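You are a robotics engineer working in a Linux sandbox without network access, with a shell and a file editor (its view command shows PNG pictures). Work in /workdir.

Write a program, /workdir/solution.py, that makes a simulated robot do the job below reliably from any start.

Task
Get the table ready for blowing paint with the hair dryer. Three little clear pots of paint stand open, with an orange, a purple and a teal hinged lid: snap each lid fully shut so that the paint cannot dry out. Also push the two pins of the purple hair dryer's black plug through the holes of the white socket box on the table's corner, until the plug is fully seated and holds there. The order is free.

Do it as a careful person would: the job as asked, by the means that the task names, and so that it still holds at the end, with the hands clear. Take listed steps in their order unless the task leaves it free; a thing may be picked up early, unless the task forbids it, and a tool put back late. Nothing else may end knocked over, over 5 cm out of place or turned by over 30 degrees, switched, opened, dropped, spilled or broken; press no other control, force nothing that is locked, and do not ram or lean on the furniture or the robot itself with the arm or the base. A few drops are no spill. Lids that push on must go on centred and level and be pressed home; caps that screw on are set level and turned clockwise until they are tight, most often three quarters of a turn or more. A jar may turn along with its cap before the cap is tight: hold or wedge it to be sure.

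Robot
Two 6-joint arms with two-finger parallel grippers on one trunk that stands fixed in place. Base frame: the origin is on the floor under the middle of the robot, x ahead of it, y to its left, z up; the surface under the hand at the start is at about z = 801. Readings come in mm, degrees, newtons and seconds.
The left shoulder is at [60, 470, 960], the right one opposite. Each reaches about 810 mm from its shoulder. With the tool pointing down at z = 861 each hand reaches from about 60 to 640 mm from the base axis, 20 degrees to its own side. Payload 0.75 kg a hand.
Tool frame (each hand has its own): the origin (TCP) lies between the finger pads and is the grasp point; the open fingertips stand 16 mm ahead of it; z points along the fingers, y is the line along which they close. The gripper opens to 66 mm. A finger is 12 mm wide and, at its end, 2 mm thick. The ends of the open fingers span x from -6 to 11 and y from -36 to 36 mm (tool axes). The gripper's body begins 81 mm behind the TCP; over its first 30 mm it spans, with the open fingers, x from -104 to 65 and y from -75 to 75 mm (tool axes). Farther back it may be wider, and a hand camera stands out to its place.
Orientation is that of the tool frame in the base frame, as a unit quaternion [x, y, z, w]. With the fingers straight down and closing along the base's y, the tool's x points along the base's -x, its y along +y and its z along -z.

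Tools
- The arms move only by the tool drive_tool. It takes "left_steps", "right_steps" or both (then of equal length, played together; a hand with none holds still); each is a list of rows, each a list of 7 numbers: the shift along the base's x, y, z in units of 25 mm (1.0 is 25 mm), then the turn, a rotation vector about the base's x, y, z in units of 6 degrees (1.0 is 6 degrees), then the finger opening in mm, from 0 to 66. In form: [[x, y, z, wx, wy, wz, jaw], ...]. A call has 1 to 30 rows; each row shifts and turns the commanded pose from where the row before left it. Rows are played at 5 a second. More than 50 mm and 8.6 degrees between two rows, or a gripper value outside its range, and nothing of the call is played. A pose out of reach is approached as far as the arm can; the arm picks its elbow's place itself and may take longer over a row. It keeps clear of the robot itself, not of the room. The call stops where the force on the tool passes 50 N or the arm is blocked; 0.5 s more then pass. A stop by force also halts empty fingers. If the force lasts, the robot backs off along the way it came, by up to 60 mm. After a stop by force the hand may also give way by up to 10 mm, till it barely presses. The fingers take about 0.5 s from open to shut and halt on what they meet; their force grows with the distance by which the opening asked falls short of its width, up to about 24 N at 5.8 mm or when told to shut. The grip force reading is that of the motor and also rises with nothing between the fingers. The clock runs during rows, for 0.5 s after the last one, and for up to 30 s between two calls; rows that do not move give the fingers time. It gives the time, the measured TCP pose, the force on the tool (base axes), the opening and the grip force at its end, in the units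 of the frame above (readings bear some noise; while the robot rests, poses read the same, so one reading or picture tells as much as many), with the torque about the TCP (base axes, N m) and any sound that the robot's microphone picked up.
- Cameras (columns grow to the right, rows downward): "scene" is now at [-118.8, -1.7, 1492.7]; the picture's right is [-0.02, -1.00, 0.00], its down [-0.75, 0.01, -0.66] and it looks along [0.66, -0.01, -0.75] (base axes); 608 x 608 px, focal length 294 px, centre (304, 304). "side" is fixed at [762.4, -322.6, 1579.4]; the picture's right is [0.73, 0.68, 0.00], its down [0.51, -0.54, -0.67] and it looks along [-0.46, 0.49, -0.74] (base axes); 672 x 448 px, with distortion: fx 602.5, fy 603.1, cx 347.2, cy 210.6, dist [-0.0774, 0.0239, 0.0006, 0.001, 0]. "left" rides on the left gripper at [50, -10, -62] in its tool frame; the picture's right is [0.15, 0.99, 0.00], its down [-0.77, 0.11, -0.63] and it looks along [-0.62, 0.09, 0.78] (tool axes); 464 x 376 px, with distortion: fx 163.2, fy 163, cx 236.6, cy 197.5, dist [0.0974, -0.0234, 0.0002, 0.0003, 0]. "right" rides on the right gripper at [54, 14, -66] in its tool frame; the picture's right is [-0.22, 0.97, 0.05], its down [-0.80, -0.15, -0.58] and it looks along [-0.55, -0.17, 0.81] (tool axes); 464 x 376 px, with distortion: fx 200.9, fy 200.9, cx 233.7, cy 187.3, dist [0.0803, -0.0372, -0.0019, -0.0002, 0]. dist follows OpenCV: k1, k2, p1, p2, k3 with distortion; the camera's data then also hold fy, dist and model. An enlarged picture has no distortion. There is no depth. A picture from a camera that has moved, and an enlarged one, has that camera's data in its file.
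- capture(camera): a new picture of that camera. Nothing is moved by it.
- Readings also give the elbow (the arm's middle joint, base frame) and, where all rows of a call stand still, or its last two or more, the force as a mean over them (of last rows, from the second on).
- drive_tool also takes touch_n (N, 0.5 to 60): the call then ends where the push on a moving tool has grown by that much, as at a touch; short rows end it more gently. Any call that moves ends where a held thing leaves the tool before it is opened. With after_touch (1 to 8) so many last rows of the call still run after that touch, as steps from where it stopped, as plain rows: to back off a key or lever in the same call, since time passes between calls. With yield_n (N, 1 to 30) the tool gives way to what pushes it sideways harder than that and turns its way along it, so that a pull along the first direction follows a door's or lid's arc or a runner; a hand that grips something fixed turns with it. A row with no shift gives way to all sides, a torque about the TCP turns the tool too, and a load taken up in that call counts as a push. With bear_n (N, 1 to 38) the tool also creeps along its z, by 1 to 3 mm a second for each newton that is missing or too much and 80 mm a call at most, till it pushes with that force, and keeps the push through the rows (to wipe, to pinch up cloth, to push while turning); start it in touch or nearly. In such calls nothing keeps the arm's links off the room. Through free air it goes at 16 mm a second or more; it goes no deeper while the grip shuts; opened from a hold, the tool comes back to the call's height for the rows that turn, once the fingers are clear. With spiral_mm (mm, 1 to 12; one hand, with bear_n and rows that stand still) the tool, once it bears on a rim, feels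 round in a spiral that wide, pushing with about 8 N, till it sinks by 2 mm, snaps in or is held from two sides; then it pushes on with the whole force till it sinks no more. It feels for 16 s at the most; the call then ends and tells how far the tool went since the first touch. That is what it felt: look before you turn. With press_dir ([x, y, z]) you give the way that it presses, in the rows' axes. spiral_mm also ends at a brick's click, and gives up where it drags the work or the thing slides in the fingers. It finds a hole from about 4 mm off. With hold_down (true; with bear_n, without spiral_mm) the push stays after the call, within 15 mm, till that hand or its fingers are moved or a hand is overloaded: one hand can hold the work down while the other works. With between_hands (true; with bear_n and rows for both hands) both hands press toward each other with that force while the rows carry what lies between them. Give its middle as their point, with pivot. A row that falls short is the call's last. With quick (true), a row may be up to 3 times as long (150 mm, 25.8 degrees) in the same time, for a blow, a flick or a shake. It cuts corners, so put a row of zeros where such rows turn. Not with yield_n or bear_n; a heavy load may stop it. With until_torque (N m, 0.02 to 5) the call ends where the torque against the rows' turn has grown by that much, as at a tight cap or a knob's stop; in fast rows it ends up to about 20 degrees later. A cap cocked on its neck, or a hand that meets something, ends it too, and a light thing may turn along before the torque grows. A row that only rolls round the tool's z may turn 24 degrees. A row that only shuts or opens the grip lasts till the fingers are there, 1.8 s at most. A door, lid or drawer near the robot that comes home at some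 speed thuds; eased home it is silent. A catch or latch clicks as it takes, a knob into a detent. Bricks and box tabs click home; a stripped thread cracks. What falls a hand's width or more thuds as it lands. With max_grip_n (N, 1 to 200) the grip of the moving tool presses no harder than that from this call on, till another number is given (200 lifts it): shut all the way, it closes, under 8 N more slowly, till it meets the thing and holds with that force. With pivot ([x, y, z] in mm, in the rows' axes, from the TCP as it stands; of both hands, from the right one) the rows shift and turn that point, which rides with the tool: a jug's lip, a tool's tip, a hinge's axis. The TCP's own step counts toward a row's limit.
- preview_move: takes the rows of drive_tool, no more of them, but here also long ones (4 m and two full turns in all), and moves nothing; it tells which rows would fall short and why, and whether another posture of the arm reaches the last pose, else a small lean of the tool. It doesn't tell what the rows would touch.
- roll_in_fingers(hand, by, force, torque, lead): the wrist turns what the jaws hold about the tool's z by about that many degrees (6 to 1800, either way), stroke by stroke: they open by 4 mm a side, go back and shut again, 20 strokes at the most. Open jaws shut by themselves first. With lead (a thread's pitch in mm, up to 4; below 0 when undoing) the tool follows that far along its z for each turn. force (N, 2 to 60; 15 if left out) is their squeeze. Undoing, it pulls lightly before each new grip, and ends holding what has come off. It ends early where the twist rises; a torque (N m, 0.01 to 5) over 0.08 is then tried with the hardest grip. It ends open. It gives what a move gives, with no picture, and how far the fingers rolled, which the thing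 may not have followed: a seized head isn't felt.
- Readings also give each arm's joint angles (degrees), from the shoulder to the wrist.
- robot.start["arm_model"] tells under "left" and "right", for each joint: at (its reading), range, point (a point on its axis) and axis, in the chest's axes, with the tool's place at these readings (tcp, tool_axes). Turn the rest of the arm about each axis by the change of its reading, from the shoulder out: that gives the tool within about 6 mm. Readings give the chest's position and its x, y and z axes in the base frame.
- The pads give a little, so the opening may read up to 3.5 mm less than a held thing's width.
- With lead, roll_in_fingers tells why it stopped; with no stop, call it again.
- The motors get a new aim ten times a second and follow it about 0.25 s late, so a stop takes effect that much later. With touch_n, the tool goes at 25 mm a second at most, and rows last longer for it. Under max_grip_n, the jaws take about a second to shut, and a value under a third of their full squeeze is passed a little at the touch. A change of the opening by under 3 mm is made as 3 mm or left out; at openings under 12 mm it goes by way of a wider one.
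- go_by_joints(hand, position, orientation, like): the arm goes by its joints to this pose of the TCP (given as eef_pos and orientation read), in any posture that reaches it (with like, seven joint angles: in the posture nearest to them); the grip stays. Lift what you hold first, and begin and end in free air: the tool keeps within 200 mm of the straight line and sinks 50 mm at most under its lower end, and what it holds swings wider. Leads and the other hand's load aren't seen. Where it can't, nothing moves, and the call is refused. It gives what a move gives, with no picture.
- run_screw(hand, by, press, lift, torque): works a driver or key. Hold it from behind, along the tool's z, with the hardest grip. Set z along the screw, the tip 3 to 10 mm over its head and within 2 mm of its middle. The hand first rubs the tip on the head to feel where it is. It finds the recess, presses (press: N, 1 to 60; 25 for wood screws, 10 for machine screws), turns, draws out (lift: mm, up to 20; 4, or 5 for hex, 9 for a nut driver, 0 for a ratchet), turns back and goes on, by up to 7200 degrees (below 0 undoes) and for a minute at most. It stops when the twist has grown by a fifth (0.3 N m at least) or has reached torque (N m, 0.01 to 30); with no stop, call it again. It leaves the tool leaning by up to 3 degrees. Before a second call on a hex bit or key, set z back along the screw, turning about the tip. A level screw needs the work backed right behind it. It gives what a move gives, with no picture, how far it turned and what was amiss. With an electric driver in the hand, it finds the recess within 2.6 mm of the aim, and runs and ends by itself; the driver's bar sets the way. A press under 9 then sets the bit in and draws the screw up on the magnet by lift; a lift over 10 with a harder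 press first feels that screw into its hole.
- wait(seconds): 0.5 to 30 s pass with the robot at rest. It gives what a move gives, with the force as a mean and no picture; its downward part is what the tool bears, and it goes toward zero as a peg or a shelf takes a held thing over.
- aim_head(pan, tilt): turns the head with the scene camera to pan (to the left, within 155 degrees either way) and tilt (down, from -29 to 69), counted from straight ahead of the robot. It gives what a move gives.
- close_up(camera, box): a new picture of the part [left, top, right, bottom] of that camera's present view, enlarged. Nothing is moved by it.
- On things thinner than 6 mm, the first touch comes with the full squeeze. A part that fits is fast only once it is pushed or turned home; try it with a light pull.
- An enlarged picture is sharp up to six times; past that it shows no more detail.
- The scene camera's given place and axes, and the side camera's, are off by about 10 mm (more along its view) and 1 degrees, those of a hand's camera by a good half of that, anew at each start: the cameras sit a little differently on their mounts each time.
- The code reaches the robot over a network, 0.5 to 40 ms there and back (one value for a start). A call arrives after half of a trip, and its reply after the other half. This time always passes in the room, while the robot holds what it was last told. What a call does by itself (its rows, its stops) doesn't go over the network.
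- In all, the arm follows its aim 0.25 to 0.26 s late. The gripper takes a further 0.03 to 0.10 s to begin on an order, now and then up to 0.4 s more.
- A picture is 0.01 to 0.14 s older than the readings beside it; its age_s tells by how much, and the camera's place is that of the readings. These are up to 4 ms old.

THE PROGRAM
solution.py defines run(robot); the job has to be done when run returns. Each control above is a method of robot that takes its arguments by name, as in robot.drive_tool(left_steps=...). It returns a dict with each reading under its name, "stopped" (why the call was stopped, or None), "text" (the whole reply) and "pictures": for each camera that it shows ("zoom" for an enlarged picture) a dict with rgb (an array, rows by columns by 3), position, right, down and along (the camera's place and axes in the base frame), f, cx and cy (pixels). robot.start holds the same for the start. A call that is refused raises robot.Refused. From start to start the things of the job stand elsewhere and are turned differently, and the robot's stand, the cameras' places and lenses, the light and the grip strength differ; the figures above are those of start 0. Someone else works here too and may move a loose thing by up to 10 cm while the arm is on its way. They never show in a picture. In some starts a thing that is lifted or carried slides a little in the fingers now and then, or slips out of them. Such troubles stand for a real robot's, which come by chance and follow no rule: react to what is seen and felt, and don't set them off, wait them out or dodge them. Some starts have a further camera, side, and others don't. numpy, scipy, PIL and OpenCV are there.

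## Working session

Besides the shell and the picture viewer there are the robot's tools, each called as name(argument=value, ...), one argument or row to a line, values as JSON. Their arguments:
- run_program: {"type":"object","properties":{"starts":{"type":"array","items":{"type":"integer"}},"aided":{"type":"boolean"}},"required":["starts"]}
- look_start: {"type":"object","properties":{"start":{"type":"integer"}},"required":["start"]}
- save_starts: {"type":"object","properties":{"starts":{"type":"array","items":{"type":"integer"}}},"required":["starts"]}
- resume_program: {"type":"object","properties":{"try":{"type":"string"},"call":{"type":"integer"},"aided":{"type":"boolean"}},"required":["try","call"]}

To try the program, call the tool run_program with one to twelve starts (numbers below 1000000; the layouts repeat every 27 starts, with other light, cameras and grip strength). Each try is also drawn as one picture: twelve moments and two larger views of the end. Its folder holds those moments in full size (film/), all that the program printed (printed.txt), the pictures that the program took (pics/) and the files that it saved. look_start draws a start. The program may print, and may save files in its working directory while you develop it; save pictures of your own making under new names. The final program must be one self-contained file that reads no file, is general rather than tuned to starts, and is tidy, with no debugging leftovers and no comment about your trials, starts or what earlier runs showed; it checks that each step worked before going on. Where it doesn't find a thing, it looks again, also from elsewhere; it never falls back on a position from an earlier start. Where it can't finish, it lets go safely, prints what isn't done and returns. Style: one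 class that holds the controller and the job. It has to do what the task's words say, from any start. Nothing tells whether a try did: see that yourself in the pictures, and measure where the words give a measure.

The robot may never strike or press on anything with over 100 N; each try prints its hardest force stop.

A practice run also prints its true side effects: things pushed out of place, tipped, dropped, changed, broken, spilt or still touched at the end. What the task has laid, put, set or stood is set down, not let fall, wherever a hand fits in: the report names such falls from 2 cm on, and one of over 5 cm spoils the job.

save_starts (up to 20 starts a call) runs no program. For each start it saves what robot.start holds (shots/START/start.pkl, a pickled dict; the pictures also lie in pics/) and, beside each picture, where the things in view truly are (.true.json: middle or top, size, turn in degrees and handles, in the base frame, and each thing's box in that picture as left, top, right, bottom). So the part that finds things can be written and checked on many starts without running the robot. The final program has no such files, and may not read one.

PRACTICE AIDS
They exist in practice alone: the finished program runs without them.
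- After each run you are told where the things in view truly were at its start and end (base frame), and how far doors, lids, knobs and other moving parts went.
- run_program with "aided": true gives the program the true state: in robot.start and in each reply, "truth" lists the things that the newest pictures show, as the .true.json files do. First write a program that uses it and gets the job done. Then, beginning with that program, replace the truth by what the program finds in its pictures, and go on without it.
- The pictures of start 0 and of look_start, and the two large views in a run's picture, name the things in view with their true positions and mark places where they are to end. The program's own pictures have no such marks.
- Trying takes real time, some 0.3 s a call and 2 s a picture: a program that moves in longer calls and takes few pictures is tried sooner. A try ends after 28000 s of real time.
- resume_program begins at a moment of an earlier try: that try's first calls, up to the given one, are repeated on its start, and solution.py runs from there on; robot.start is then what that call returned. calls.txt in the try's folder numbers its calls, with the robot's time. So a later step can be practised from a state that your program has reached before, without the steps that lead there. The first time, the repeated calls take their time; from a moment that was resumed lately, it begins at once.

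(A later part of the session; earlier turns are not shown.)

View /workdir/pics/m.png

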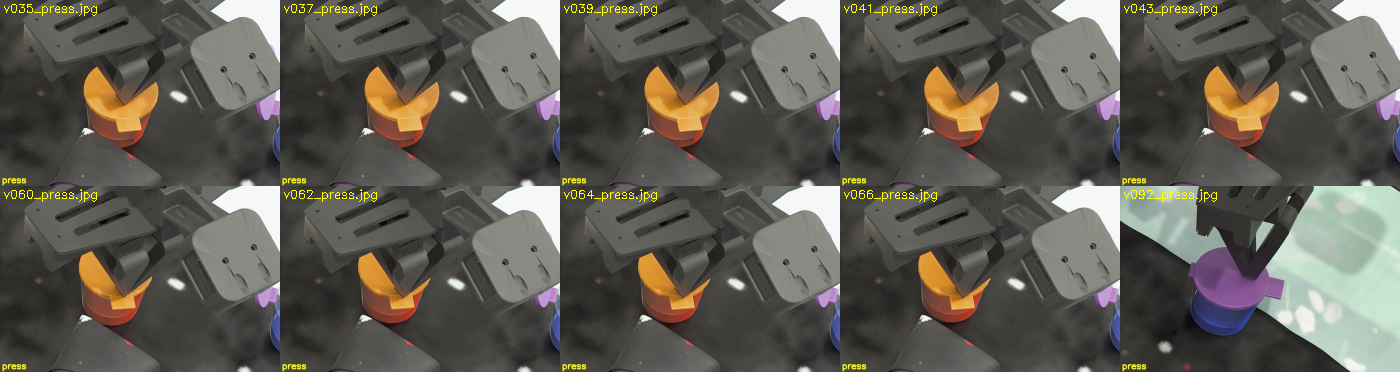

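```bash
cd /workdir && wc -l dev/p*.py && cat dev/p4_job.py
```

```text
  442 dev/p1_vision.py
  109 dev/p2_find.py
  143 dev/p3_arm.py
  601 dev/p4_job.py
 1295 total


# ---------------------------------------------------------------- the job

ROUGH_TABLE = 801       # as the task gives it; the hands' cameras measure it
CLUTTER_HEIGHT = 75     # of things near the work whose shape is not known
TRAVEL_HEIGHT = 230     # of the fingertips on long ways
REACH = 760             # of the fingertips on the table, from the shoulder

# Grasps across the pins' row at any slant, as poses of the tool in the plug's axes, with a cost.
GRASPS = [(tip_at(np.zeros(3), turn(x=slant) @ turn(z=yaw) @ DOWN) @ shift(z=6), abs(slant) + cost)
          for slant in range(-180, 180, 10) for yaw, cost in ((-90, 0), (90, 25))]

# The ways in which the plug can lie on a level: on its pins, tipped either way, or on a face.
PLUG_RESTS = [shift(z=-lowest(plug_parts(lie))) @ lie for lie in
              [turn(x=angle) for angle in (0, 18, 36, -25, -50, -90, 180)] + [turn(y=90), turn(y=-90)]]


def fold_path(angle):
    """Places (x, z) in a pot's axes through which the fingertips fold its lid over from behind.

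    They rise as long as the lid leans back: rubbing downwards would jam it and shift the pot.
    """
    path = []
    for lean in np.linspace(max(angle + 15, 100), 90, 3):
        x, _, z = apply(lid_pose(np.eye(4), lean), [60, 0, 0])
        path.append((x - 9, z - 14 - 0.3 * (lean - 90)))
    return path + [(-24, 47), (-10, 39), (4, 24), (10, 11)]


class Job:
    def __init__(self, robot):
        self.robot = robot
        self.state = dict(robot.start)
        self.arms = {hand: describe_arm(robot.start, hand) for hand in HANDS}
        self.lenses = dict(robot.start["pictures"])
        for camera in {"scene", *HANDS} - set(self.lenses):
            self.lenses[camera] = robot.capture(camera=camera)["pictures"][camera]
        self.casts = {camera: colour_cast(lens["rgb"]) for camera, lens in self.lenses.items()}
        self.mounts = {camera: camera_pose(lens) for camera, lens in self.lenses.items()}
        for hand in HANDS:
            self.mounts[hand] = inv(self.read_tool(hand)) @ self.mounts[hand]
        self.table = ROUGH_TABLE
        self.clutter = None
        self.pots = {}
        self.socket = None
        self.working = None     # the hand that is away from its rest
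        self.clicks = 0         # heard during the present step
        self.plug = None        # the plug's pose where it last lay,
        self.held = None        # in the tool's axes while it is held,
        self.seat = None        # and in the socket's axes once its pins are in the holes

    def run(self):
        for hand in HANDS:
            self.calibrate(hand)
        self.survey()
        nearest_first = sorted(self.pots, key=lambda colour: self.pots[colour].pose[0, 3])
        for colour in nearest_first + sorted(set(LID_HUES) - set(self.pots)):
            self.attempt(f"shutting the {colour} lid", partial(self.shut_lid, colour))
        self.attempt("seating the plug", self.plug_in)
        self.withdraw()

    def attempt(self, name, step):
        """Does a step; after any trouble it backs off, looks afresh and begins the step again."""
        self.clicks = 0
        for _ in range(7):
            try:
                step()
                print(f"Done: {name}.")
                return
            except (RuntimeError, self.robot.Refused) as trouble:
                print(f"Trouble in {name}: {trouble}.")
                self.withdraw()
                self.survey()
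        print(f"NOT DONE: {name}.")

    # ------------------------------------------------------------ moving

    def read_tool(self, hand):
        tool = shift(*self.state[f"{hand}_eef_pos"])
        tool[:3, :3] = Rotation.from_quat(self.state[f"{hand}_orientation"]).as_matrix()
        return tool

    def joints(self, hand):
        return inverse(self.arms[hand], self.read_tool(hand))

    def tool(self, hand):
        """The tool's pose, corrected by what the hand's camera has shown of the joints' errors."""
        arm = self.arms[hand]
        return forward(arm, self.joints(hand) + arm.offsets)

    def drive(self, hand, rows):
        for first in range(0, len(rows), 30):
            reply = self.robot.drive_tool(**{f"{hand}_steps": rows[first:first + 30]})
            self.state.update(reply)
            self.clicks += "click" in reply["text"] or "snap" in reply["text"]
            if reply["stopped"]:
                self.arms[hand].slack, self.arms[hand].aim = np.zeros(6), None
                raise RuntimeError(f"the {hand} arm was stopped")

    def follow(self, hand, tools, step=30.0, push=0.0):
        """Moves in straight lines through the poses while pushing down with so many newtons.

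        Returns by how much each joint falls short at the end.
        """
        arm, joints, rows = self.arms[hand], self.joints(hand), []
        if arm.aim is None:
            arm.aim = aim_for(arm, joints)
        for tool in tools:
            goal = (inverse(arm, eased(arm, tool)) - arm.offsets).clip(JOINT_LOW, JOINT_HIGH)
            for onward in straight_path(arm, joints, goal, step):
                arm.slack = SHOULDER_ONLY if push else (arm.slack + 20 * (onward - joints)).clip(-1, 1)
                aim = aim_for(arm, onward, push)
                rows += rows_between(arm.aim, aim, arm.jaw)
                joints, arm.aim = onward, aim
        self.drive(hand, rows + still_rows(arm.jaw, 1))
        return joints - self.joints(hand)

    def move(self, hand, *tools, step=30.0, within=4.0):
        """Moves through free air and corrects until the tool is within so many mm of the last pose.

        What a joint misses after turning back on a short way tells how much play it has.
        """
        arm = self.arms[hand]
        goal = eased(arm, tools[-1])
        for _ in range(4):
            start, slack, free = self.joints(hand), arm.slack, arm.aim is None
            short = self.follow(hand, tools, step)
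            if free and abs(self.joints(hand) - start).max() < 12:
                more = (arm.slack - slack) * short.clip(-JOINT_PLAY, JOINT_PLAY) / 12
                arm.play = (arm.play + more).clip(0.5 * JOINT_PLAY, 1.8 * JOINT_PLAY)
            arm.aim = None
            tools, reached = tools[-1:], self.tool(hand)
            error = norm([*(goal - reached)[:3, 3], *turn_between(reached, goal) / 2])
            if error < within:
                return
        if error > within + 12:
            raise RuntimeError(f"the {hand} hand did not get to its aim")

    def press(self, hand, newtons, travel):
        """Feels its way down, then pushes harder and harder, up to a click or the given force."""
        start, clicks, sunk = self.tool(hand), self.clicks, 0.0
        with suppress(RuntimeError):
            pushes = [4, 13, 22, 30, newtons]
            while pushes and self.clicks == clicks and sunk < travel:
                self.follow(hand, [shift(z=-sunk - 1) @ start], push=pushes[0])
                before, sunk = sunk, (start - self.tool(hand))[2, 3]
                if sunk - before < 2:
                    del pushes[0]
            self.follow(hand, [self.tool(hand)], push=1)

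    def grip(self, hand, jaw):
        if jaw != self.arms[hand].jaw:
            self.arms[hand].jaw = jaw
            self.drive(hand, still_rows(jaw, 3))

    def raised(self, tool, height):
        """The pose, lifted until the fingertips are at least so high above the table."""
        return shift(z=max(0, self.table + height - apply(tool, FINGERTIP)[2])) @ tool

    def travel(self, hand, tool, height):
        """Brings the hand to the pose over the top of things, with the other hand at rest."""
        if self.working != hand:
            self.withdraw()
            self.working, height = hand, TRAVEL_HEIGHT
        self.move(hand, self.raised(self.tool(hand), height), self.raised(tool, height), tool)

    def rest_pose(self, hand, lean=50):
        x, y, _ = self.arms[hand].shoulder
        return placed(turn(y=-lean) @ DOWN, [x + 340, 1.08 * y, ROUGH_TABLE + 330])

    def withdraw(self):
        """Sets down what the working hand holds and takes that hand to its rest."""
        hand = self.working
        if hand is None:
            return
        if self.held is not None:
            with suppress(RuntimeError, self.robot.Refused):
                self.set_down(hand)
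        for _ in range(3):
            with suppress(RuntimeError, self.robot.Refused):
                above = self.raised(self.tool(hand), TRAVEL_HEIGHT)
                self.move(hand, above, self.rest_pose(hand), within=30)
                self.grip(hand, OPEN)
                break
        self.working = None

    def cost_of(self, hand, tools, opening, obstacles):
        """How badly these poses suit the arm's reach and the room that there is for the hand."""
        arm, worst = self.arms[hand], 0.0
        for wanted in tools:
            tool = eased(arm, wanted)
            body, fingers = apply(tool, BODY_POINTS), finger_points(tool, opening)
            heights = body[:, 2] - self.table
            beside = self.clutter.query(body[:, :2])[0] - 15
            body_gap = min(np.maximum(beside, heights - CLUTTER_HEIGHT).min(), heights.min(),
                           gap(body, obstacles))
            worst = max(worst, norm(turn_between(wanted, tool)) + 5 * overreach(arm, tool)
                        + 3 * max(0, 15 - body_gap) + 3 * max(0, 8 - gap(fingers, obstacles)))
        return worst

    def obstacles(self, but=None):
        parts = socket_parts(self.socket.pose) if self.socket else []
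        return parts + [part for pot in self.pots.values() if pot is not but
                        for part in pot_parts(pot.pose, *pot.extra)]

    def nearest_hand(self, point):
        return min(HANDS, key=lambda hand: norm(self.arms[hand].shoulder - point))

    # ------------------------------------------------------------ seeing

    def camera(self, name):
        return self.tool(name) @ self.mounts[name] if name in HANDS else self.mounts[name]

    def look(self, camera, point, radius):
        """An enlarged view of what lies within the radius of the point."""
        lens, pose = self.lenses[camera], self.camera(camera)
        size = np.array(lens["rgb"].shape[1::-1])
        local = apply(inv(pose), point).clip([-np.inf, -np.inf, 20])
        matrix = np.array([[lens["f"], 0, lens["cx"]], [0, lens["f"], lens["cy"]], [0, 0, 1.0]])
        pixel = cv2.projectPoints((local / local[2]).clip(-1.4, 1.4)[None], np.zeros(3), np.zeros(3),
                                  matrix, np.array(lens.get("dist", [0.0] * 5)))[0].ravel()
        half = size * np.clip(lens["f"] * radius / local[2] / size[1], 1 / 12, 1 / 2)
        pixel = pixel.clip(half, size - half)
        box = [round(float(edge)) for edge in (*(pixel - half), *(pixel + half))]
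        picture = self.robot.close_up(camera=camera, box=box)["pictures"]["zoom"]
        view = make_view(picture, pose, self.casts[camera])
        if camera in HANDS:
            view.blockers = finger_parts(self.tool(camera), self.state[f"{camera}_opening"])
        return view

    def calibrate(self, hand):
        """Finds the camera's place on the hand from the fingertips, held up against the room."""
        mount, fits = self.mounts[hand], []
        for lean in (50, 60, 40, 70):
            with suppress(RuntimeError):
                self.move(hand, self.rest_pose(hand, lean), within=30)
            view = self.look(hand, apply(self.tool(hand), FINGERTIP / 2), 46)
            view.pose, view.eye, view.blockers = mount, mount[:3, 3], []
            fits.append(find_fingers(view, self.state[f"{hand}_opening"]))
            if fits[-1].score > 0.5:
                break
        self.mounts[hand] = inv(best_of(fits).pose) @ mount

    def align(self, camera):
        """Turns a fixed camera's axes so that it sees the socket where the hand's camera saw it."""
        point = self.socket.pose[:3, 3]
        view = self.look(camera, point, 110)
        found = find_socket(view, poses_near(view, levelled(self.socket.pose), 50), 50, 1)
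        if found.score > 0.35:
            twist = np.cross(unit(found.pose[:3, 3] - view.eye), unit(point - view.eye))
            self.mounts[camera] = nudged(view.pose, [0, 0, 0, *np.degrees(twist)])

    def note_sighting(self, hand, thing, found, height):
        """Takes over a hand camera's fit of a level thing whose origin is so high above the table."""
        arm = self.arms[hand]
        if norm((found.pose - thing.pose)[:3, 3]) > 12 or not hasattr(thing, "stay"):
            thing.stay = object()
        seen = inv(self.tool(hand)) @ found.pose
        if found.score > 0.58:
            doubt = np.hypot(found.doubt[:6], [1, 1, 1, 0.3, 0.3, 0.3])
            arm.sightings.append((thing.stay, self.joints(hand), seen, doubt))
            arm.offsets = fit_offsets(arm)
        thing.pose, thing.extra = self.tool(hand) @ seen, found.extra
        self.table = thing.pose[2, 3] - height

    def survey(self):
        """Finds the socket, the pots and the other things on the table in the head camera."""
< truncated lines 289-332 >
...ks = [coloured(wide, (low, high, factor * palest)) for factor in (2, 1)]
        return self.spot(wide, masks, 65, (60, 6000), examine)

    def lookouts(self, point):
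        """Yields cameras that overlook the point: the fixed ones, then a hand's from three sides."""
        for camera in ("scene", "side"):
            if camera in self.lenses:
                self.withdraw()
                yield camera
        hand = self.nearest_hand(point)
        for x, y in ((0, 0), (60, 130), (60, -130)):
            above = [point[0] + x, point[1] + y, self.table + TRAVEL_HEIGHT]
            self.travel(hand, tip_at(above, DOWN), TRAVEL_HEIGHT)
            yield hand

    def seek(self, name, spot):
        """Looks for a thing from one lookout after the other."""
        for y in (200, -200):
            point = np.array([450, y, self.table])
            for camera in self.lookouts(point):
                found = spot(camera, self.look(camera, point, 280))
                if found:
                    return found
        raise RuntimeError(f"{name} was not found")

    # ------------------------------------------------------------ the lids

    def see_pot(self, hand, colour, radius):
        """Measures a pot and its lid's angle; within a wide radius it may also have been turned."""
        pot, angles = self.pots[colour], (0, 8, 16, 28, 44, 60, 75, 90, 105)
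        view = self.look(hand, apply(pot.pose, [-10, 0, 10]), 50 + radius)
        guesses = list(product(poses_near(view, pot.pose, radius), [*angles, *pot.extra]))
        if radius > 20:
            guesses += product(upright([pot.pose[:3, 3]], range(0, 360, 12)), angles[::2])
        found = find_pot(view, colour, guesses, radius, 3)
        if found.score < 0.5 or radius <= 20 and norm((found.pose - pot.pose)[:3, 3]) > radius:
            raise RuntimeError("the pot is not seen where it was")
        self.note_sighting(hand, pot, found, POT_HEIGHT)

    def plan_yaw(self, hand, pot):
        """The hand's best turn for the work on this pot."""
        def cost(yaw):
            path = fold_path(*pot.extra)
            tools = [over_pot(pot.pose, x, z, yaw) for x, z in (path[0], path[-3], (12, 3))]
            askew = wrap(2 * (heading(pot.pose[:3, 0]) - yaw)) / 2
            return self.cost_of(hand, tools, 0, self.obstacles(but=pot)) + (yaw ** 2 + askew ** 2) / 100

        return min(range(-90, 91, 10), key=cost)

    def fold_lid(self, hand, colour, yaw):
        pot = self.pots[colour]
        self.travel(hand, over_pot(pot.pose, fold_path(*pot.extra)[0][0], 82, yaw), 135)
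        self.see_pot(hand, colour, 20)
        self.grip(hand, 0)
        first, *rest = (over_pot(pot.pose, x, z, yaw) for x, z in fold_path(*pot.extra))
        self.move(hand, self.raised(first, POT_HEIGHT + 75), first, step=12, within=3)
        self.move(hand, *rest, step=8, within=8)

    def shut_lid(self, colour):
        """Folds the lid over with the shut fingertips and presses it till it clicks."""
        if colour not in self.pots:
            self.pots[colour] = self.seek(f"the {colour} pot", partial(self.spot_pot, colour=colour))
        pot = self.pots[colour]
        hand = self.nearest_hand(pot.pose[:3, 3])
        self.travel(hand, facing(pot.pose, 70, 115, self.plan_yaw(hand, pot)), 150)
        self.grip(hand, OPEN)
        self.see_pot(hand, colour, 45)
        yaw = self.plan_yaw(hand, pot)
        if pot.extra[0] > 25:
            self.fold_lid(hand, colour, yaw)
        for ahead, newtons in ((12, 40), (14, 50), (14, 60), (None, None)):
            pot.stay = object()
            self.travel(hand, facing(pot.pose, 60, 75, yaw), 115)
            self.grip(hand, OPEN)
            self.see_pot(hand, colour, 20)
            if self.clicks and pot.extra[0] < 10:
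                return
            if ahead is None or pot.extra[0] > 35:
                raise RuntimeError("the lid did not snap shut")
            self.grip(hand, 0)
            self.move(hand, *(over_pot(pot.pose, ahead, z, yaw) for z in (70, 25)), step=15, within=2)
            self.move(hand, over_pot(pot.pose, ahead, 11, yaw), step=6, within=2)
            self.press(hand, newtons, 20)

    # ------------------------------------------------------------ the plug

    def see_socket(self, hand, radius):
        """Measures the socket and tells how clearly both of its holes show."""
        view = self.look(hand, self.socket.pose[:3, 3], 55 + radius)
        if self.held is not None:
            view.blockers.append((PLUG_BODY, self.tool(hand) @ self.held))
        elif self.seat is not None:
            view.blockers.append((PLUG_BODY, self.socket.pose @ self.seat))
        found = find_socket(view, poses_near(view, self.socket.pose, radius), radius, 3)
        if found.score < 0.35:
            raise RuntimeError("the socket is not seen where it was")
        self.note_sighting(hand, self.socket, found, SOCKET_HEIGHT)
        return min(holes_shown(view, found.pose))

    def inspect_socket(self, hand):
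        """Measures the socket from above until its two holes have been seen."""
        shown = 0
        for count, (x, z, yaw) in enumerate(((30, 110, 30), (10, 45, 0), (20, 70, -40), (20, 70, 70))):
            tool = tip_at(self.socket.pose[:3, 3] + [x, 0, z], turn(z=yaw) @ DOWN)
            self.travel(hand, tool, 0 if count else 145)
            self.grip(hand, OPEN)
            shown = max(shown, self.see_socket(hand, 15 if count else 40))
            if count and shown > 0.15:
                return
        raise RuntimeError("the socket's holes are not seen")

    def plug_guesses(self, points, rests):
        """The plug lying in these ways at each point, on the table or on top of the socket."""
        places = [[x, y, self.table] for x, y, _ in points]
        places += [[x, y, self.socket.pose[2, 3]] for x, y, _ in points
                   if norm(self.socket.pose[:2, 3] - [x, y]) < 70]
        return [pose @ rest for pose in upright(places, range(0, 360, 12)) for rest in rests]

    def spot_plug(self, hand, camera, near, rests):
        """Searches the table patch by patch outwards from a point; returns the likeliest poses."""
        radius, shoulder = self.lenses[camera]["rgb"].shape[0] / 4.8, self.arms[hand].shoulder
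        half, fits = radius - 40, []
        tiles = [near + 2 * half * np.array([x, y, 0]) for x, y in product(range(-2, 3), repeat=2)]
        tiles = [tile for tile in tiles if norm(tile - shoulder) < REACH + half]
        for tile in sorted(tiles, key=lambda tile: norm(tile - near))[:13]:
            view = self.look(camera, tile + [0, 0, 25], radius)
            view.blockers += socket_parts(self.socket.pose)[:2]
            points = [tile + [x, y, 0] for x, y in product((-half / 2, half / 2), repeat=2)]
            found = find_plug(view, self.plug_guesses(points, rests), half / 2 + 5, distant=True)
            if found.score > 0.25 and norm(found.pose[:3, 3] - shoulder) < REACH:
                found.pose = self.settled(view, found.pose)
                fits.append(found)
                if found.score > 0.45:
                    break
        return [found.pose for found in sorted(fits, key=lambda found: -found.score)[:3]]

    def settled(self, view, plug):
        """The plug's pose, moved along the line of sight till it rests on the socket or the table."""
        height = plug[2, 3] - lowest(plug_parts(plug))
        for level in (self.socket.pose[2, 3], self.table):
            point = on_level(view, project(view, plug[:3, 3]), level + height)
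            if abs(apply(inv(self.socket.pose), point)[:2]).max() < 45:
                break
        return placed(plug, point)

    def seek_plug(self, hand):
        """Goes to the likely places that the lookouts show until the hand's camera sees the plug."""
        x, y = self.socket.pose[:2, 3] + [80, 80] if self.plug is None else self.plug[:2, 3]
        near = np.array([x, y, self.table])
        for count, camera in enumerate(self.lookouts(self.socket.pose[:3, 3] + [20, 40, 0])):
            if camera not in HANDS:
                self.align(camera)
            rests = PLUG_RESTS if count or self.plug is not None else PLUG_RESTS[:1]
            for plug in self.spot_plug(hand, camera, near, rests):
                self.travel(hand, facing(plug, 10, 110, 30), 140)
                with suppress(RuntimeError):
                    return self.see_plug(hand, plug, 45)
        raise RuntimeError("the plug was not found")

    def see_plug(self, hand, pose, radius):
        """Measures the plug; within a wide radius it may also lie in another way."""
        view = self.look(hand, pose[:3, 3], 40 + radius)
        poses = poses_near(view, pose, radius)
        if radius > 20:
            poses += self.plug_guesses([pose[:3, 3]], PLUG_RESTS)
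        found = find_plug(view, poses, radius)
        if found.score < (0.6 if radius > 20 else 0.5):
            raise RuntimeError("the plug is not seen where it was")
        return found.pose

    def see_held_plug(self, hand):
        """Checks that the plug is between the fingers and measures how it sits there."""
        tool = self.tool(hand)
        if self.state[f"{hand}_opening"] < 28:
            raise RuntimeError("the plug is not in the fingers")
        pose = tool @ self.held
        view = self.look(hand, pose[:3, 3], 48)
        for radius, most in ((10, 16), (25, 64)):
            poses = [placed(turn(*slant * tool[:3, 1]) @ pose, point)
                     for point in along_sight(view, pose[:3, 3], range(-radius, radius + 1, 5))
                     for slant in range(-most, most + 1, 8)]
            found = find_plug(view, poses, radius)
            if found.score > 0.55:
                self.held = inv(tool) @ found.pose
                return
        raise RuntimeError("the plug is not seen in the fingers")

    def plan_grasp(self, hand, plug):
        """The best grasp, the opening for it, and the plug's pose in the socket's axes."""
        plans, obstacles = [], self.obstacles()
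        for grasp, cost in GRASPS:
            if tilt(plug @ grasp) < 120 or tilt(grasp) < 120:
                continue
            pick, opening = min((self.cost_of(hand, [plug @ grasp], jaw, obstacles) + 54 - jaw, jaw)
                                for jaw in (54, 49, 44))
            for way in (0, 180):
                seat = turn(z=way) @ shift(z=PLUG_HALF[2])
                place = self.cost_of(hand, [self.socket.pose @ seat @ grasp], 36, [])
                cord = 15 * (self.socket.pose @ seat)[0, 1]
                plans.append((cost + pick + place + cord - tilt(plug @ grasp) / 2, grasp, opening, seat))
        if not plans:
            raise RuntimeError("the plug cannot be taken as it lies")
        return min(plans, key=lambda plan: plan[0])[1:]

    def pick_plug(self, hand):
        """Takes the plug and returns the pose in which it is to sit in the socket."""
        self.plug = self.seek_plug(hand)
        grasp, opening, seat = self.plan_grasp(hand, self.plug)
        self.move(hand, shift(z=100) @ self.plug @ grasp, shift(z=60) @ self.plug @ grasp)
        self.plug = self.see_plug(hand, self.plug, 20)
        self.grip(hand, opening)
        self.move(hand, shift(z=28) @ self.plug @ grasp, step=12, within=2)
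        self.plug = self.see_plug(hand, self.plug, 8)
        self.move(hand, shift(z=24) @ self.plug @ grasp, self.plug @ grasp, step=8, within=2)
        self.held = inv(self.tool(hand)) @ self.plug
        self.grip(hand, 0)
        self.see_held_plug(hand)
        return seat

    def set_down(self, hand):
        """Lets go of the plug: where it stands in the holes, or else where it was taken up."""
        tool, self.held = self.plug @ inv(self.held), None
        if self.seat is None and self.state[f"{hand}_opening"] > 8:
            with suppress(RuntimeError):
                self.travel(hand, shift(z=5) @ tool, apply(self.tool(hand), FINGERTIP)[2] - self.table + 10)
        self.grip(hand, 54)

    def over_socket(self, seat, height):
        """The tool's pose for the tips of the held plug's pins to be so high above the holes."""
        return self.socket.pose @ seat @ shift(z=PIN_LENGTH + height) @ inv(self.held)

    def pin_depth(self, hand):
        plug = inv(self.socket.pose) @ self.tool(hand) @ self.held
        return PLUG_HALF[2] + PIN_LENGTH - plug[2, 3]

    def insert_plug(self, hand, seat):
        """Carries the plug over the holes, lines it up by sight, pushes it in and lets go."""
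        lift = self.socket.pose[2, 3] + 20 - lowest(plug_parts(self.plug))
        self.move(hand, shift(z=lift) @ self.tool(hand), step=15)
        self.see_held_plug(hand)
        self.move(hand, self.over_socket(seat, 20), step=15)
        for _ in range(4):
            for height in (9, 4):
                self.see_held_plug(hand)
                self.see_socket(hand, 8)
                self.move(hand, self.over_socket(seat, height), step=6, within=1)
            self.follow(hand, [self.over_socket(seat, -11)], 2)
            if self.pin_depth(hand) > 6:
                break
            self.follow(hand, [shift(z=14) @ self.tool(hand)], 6)
        else:
            raise RuntimeError("the pins did not find the holes")
        self.seat = seat
        for push in (5, 15, 25):
            self.follow(hand, [self.over_socket(seat, -PIN_LENGTH)], 3, push)
        self.follow(hand, [self.tool(hand)])
        self.set_down(hand)

    def plug_gap(self, hand):
        """Looks how far the plug stands out of its seat."""
        seat = self.socket.pose @ self.seat
        self.travel(hand, facing(seat, 0, PLUG_HALF[2] + 35, 0), SOCKET_HEIGHT + 60)
        self.grip(hand, OPEN)
        with suppress(RuntimeError):
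            self.see_socket(hand, 10)
        with suppress(RuntimeError):
            plug = inv(self.socket.pose @ self.seat) @ self.see_plug(hand, seat, 12)
            if norm(plug[:2, 3]) < 5 and plug[2, 3] < 13 and tilt(plug) < 10:
                return plug[2, 3]
        self.plug, self.seat, self.clicks = seat, None, 0
        raise RuntimeError("the plug does not stand in the holes")

    def plug_in(self):
        """Puts the plug into the socket and presses it home with the shut fingertips."""
        self.socket = self.socket or self.seek("the socket", self.spot_socket)
        hand = self.nearest_hand(self.socket.pose[:3, 3])
        if self.plug is None:
            self.inspect_socket(hand)
        if self.seat is None:
            self.insert_plug(hand, self.pick_plug(hand))
        top = PLUG_HALF[2] + max(self.plug_gap(hand), 0)
        self.grip(hand, 0)
        self.move(hand, facing(self.socket.pose @ self.seat, 0, top + 6, 0), step=12, within=2)
        self.press(hand, 30 if self.clicks else 45, 25)
        if self.plug_gap(hand) > (2 if self.clicks else -2):
            raise RuntimeError("the plug is not fully seated")


def run(robot):
    Job(robot).run()
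```

```bash
cd /workdir && python dev/mv.py runs/016_start7 30 64; cat dev/mv.py; cat dev/x3.py
```

```text
30 l follow [-38.  62.  34.  -4.  81. -19.] dir [ 0  0  1 -1 -1 -1] play [0.17 1.12 0.52 0.04 0.28 0.18] miss [ 0.02  0.03 -1.15  0.13  1.21 -0.04] [-0.6 -0.4 -5.7]
31 l follow [-38.  62.  33.  -4.  82. -19.] dir [ 0  1 -1  1  1 -1] play [0.17 1.12 0.44 0.04 0.23 0.19] miss [ 0.04 -0.16  0.14  0.02 -0.2   0.08] [-0.7 -0.2 -0.9]
32 l follow [-38.  63.  33.  -4.  83. -19.] dir [0 1 0 0 0 0] play [0.17 1.11 0.41 0.04 0.2  0.19] miss [ 0.01 -0.56 -0.11 -0.02 -0.25  0.1 ] [-1.9  1.4 -6.3]
33 l follow [-38.  63.  33.  -4.  82. -19.] dir [0 1 0 0 0 0] play [0.17 1.11 0.41 0.04 0.2  0.19] miss [-0.   -0.25  0.7  -0.03 -0.86 -0.04] [-0.5  0.5  1.1]
34 l follow [-38.  62.  34.  -4.  81. -19.] dir [0 1 0 0 0 0] play [0.17 1.11 0.41 0.04 0.2  0.19] miss [ 0.06 -0.05  0.14  0.02 -0.34 -0.02] [-1.  -0.   0.2]
36 l follow [-38.  62.  34.  -4.  82. -19.] dir [0 1 0 0 0 0] play [0.17 1.11 0.41 0.04 0.2  0.19] miss [ 0.   -0.02  0.25 -0.08 -0.54 -0.05] [-0.6  0.8  1. ]
38 l follow [-38.  62.  34.  -4.  81. -19.] dir [0 1 0 0 0 0] play [0.17 1.11 0.41 0.04 0.2  0.19] miss [ 0.    0.02  0.14 -0.08 -0.46 -0.06] [-0.7  0.9  0.8]
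40 l follow [-38.  62.  34.  -4.  82. -19.] dir [0 1 0 0 0 0] play [0.17 1.11 0.41 0.04 0.2  0.19] miss [-0.02 -0.06  0.26 -0.03 -0.61 -0.08] [-0.9  1.   0.7]
42 l follow [-38.  62.  34.  -4.  81. -19.] dir [0 1 0 0 0 0] play [0.17 1.11 0.41 0.04 0.2  0.19] miss [ 0.04  0.28 -0.34 -0.01  0.32  0.03] [-0.  -0.5  1. ]
44 l follow [-40.  45.  50.  -4.  86. -21.] dir [-1 -1  1  0  1 -1] play [0.17 1.11 0.41 0.04 0.2  0.19] miss [ 0.01 -0.28  1.45 -0.12 -1.02  0.05] [ 1.9 -1.1  5. ]
45 l follow [-40.  45.  51.  -3.  85. -21.] dir [-1 -1  1 -1 -1  0] play [0.17 1.11 0.41 0.04 0.2  0.19] miss [ 0.07  0.06 -0.18 -0.16  0.11  0.04] [-0.3  0.2 -0.4]
49 l follow [-37.  60.  35.  -4.  81. -19.] dir [ 1  1  1 -1 -1  1] play [0.17 1.11 0.41 0.05 0.18 0.19] miss [-0.22  0.52 -1.68  0.01  1.2  -0.16] [ 0.   2.7 -3.7]
50 l follow [-38.  60.  33.  -4.  82. -19.] dir [-1  1 -1 -1  1 -1] play [0.17 1.11 0.41 0.05 0.18 0.19] miss [ 0.18 -0.25  0.08 -0.01 -0.28  0.2 ] [-1.9 -0.7 -2.2]
51 l follow [-37.  60.  32.  -4.  83. -19.] dir [ 1 -1  1 -1 -1  1] play [0.14 1.11 0.4  0.05 0.15 0.16] miss [-0.11 -0.23  1.01  0.02 -0.58  0.19] [ 1.8 -0.1  3.1]
52 l follow [-38.  60.  33.  -4.  82. -19.] dir [-1 -1  1 -1 -1  1] play [0.13 1.15 0.47 0.04 0.2  0.19] miss [ 0.04 -0.16 -0.21 -0.06  0.26  0.04] [-0.2 -0.1 -2.7]
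53 l follow [-38.  62.  32.  -4.  83. -18.] dir [ 0  1 -1 -1  1  1] play [0.12 1.15 0.46 0.04 0.2  0.19] miss [ 0.    1.19 -1.74  0.1   0.92 -0.66] [-1.6  0.7  2.9]
54 l follow [-38.  64.  29.  -4.  85. -19.] dir [ 0  1 -1  1  1 -1] play [0.13 1.34 0.54 0.04 0.25 0.19] miss [-0.01 -0.8   1.2  -0.06 -0.71  0.37] [ 0.9 -0.2 -1.8]
55 l follow [-38.  64.  29.  -4.  85. -19.] dir [-1 -1  1  0 -1  1] play [0.13 1.34 0.54 0.03 0.25 0.15] miss [-0.03 -0.5   1.05 -0.01 -0.7   0.11] [ 0.8 -0.1  0.4]
56 l follow [-38.  64.  30.  -4.  84. -19.] dir [0 1 0 0 0 0] play [0.13 1.42 0.63 0.03 0.3  0.17] miss [ 0.04  0.01 -1.07  0.02  0.29 -0.  ] [-2.8  1.6 -5.7]
57 l follow [-38.  64.  31.  -4.  83. -19.] dir [0 1 0 0 0 0] play [0.13 1.42 0.63 0.03 0.3  0.17] miss [ 0.05  0.03 -0.47  0.01  0.19  0.07] [-1.3  0.2 -2.2]
58 l follow [-38.  63.  32.  -4.  82. -19.] dir [0 1 0 0 0 0] play [0.13 1.42 0.63 0.03 0.3  0.17] miss [ 0.07  0.53 -0.83  0.    0.81 -0.1 ] [-0.  -0.9  1.1]
59 l follow [-38.  63.  32.  -4.  82. -19.] dir [0 1 0 0 0 0] play [0.13 1.42 0.63 0.03 0.3  0.17] miss [ 0.08  0.59 -1.01  0.31  0.85  0.12] [-1.2 -1.6  0.7]
61 l follow [-38.  63.  32.  -5.  82. -19.] dir [0 1 0 0 0 0] play [0.13 1.42 0.63 0.03 0.3  0.17] miss [ 0.02  0.47 -1.05  0.52  0.86  0.02] [-1.6 -1.5 -0.8]
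63 l follow [-38.  63.  32.  -5.  82. -19.] dir [0 1 0 0 0 0] play [0.13 1.42 0.63 0.03 0.3  0.17] miss [-0.02  0.65 -1.22  0.52  0.84  0.07] [-1.7 -0.9  0.2]
import sys,pickle,numpy as np
np.set_printoptions(precision=2,suppress=True,linewidth=200)
M,V=pickle.load(open(sys.argv[1]+'/log.pkl','rb'))
for c,h,by,q0,q1,play,r,e in M:
    if int(sys.argv[2])<=c<=int(sys.argv[3]): print(c,h[0],by[:6],q1.round(0),'dir',r[0].round().astype(int),'play',play,'miss',r[1],e.round(1))
def _main(j):
    for hand in HANDS: j.calibrate(hand)
    j.survey()
    fo=j.follow
    def follow(hand,tools,step=30.,push=0.):
        r=fo(hand,tools,step,push)
        if push>4 or push==1:
            v=j.look('side',j.pots[c].pose[:3,3]+[0,0,-10],60); _draw(v,None,'press',0.8)
            _p(_G.T[c+' pot lid']['now'],_G.T[c+' pot lid']['pivot'],_G.T[c+'-lidded pot'])
        return r
    j.follow=follow
    for c in ('orange','purple'): j.attempt(c,partial(j.shut_lid,c))
```

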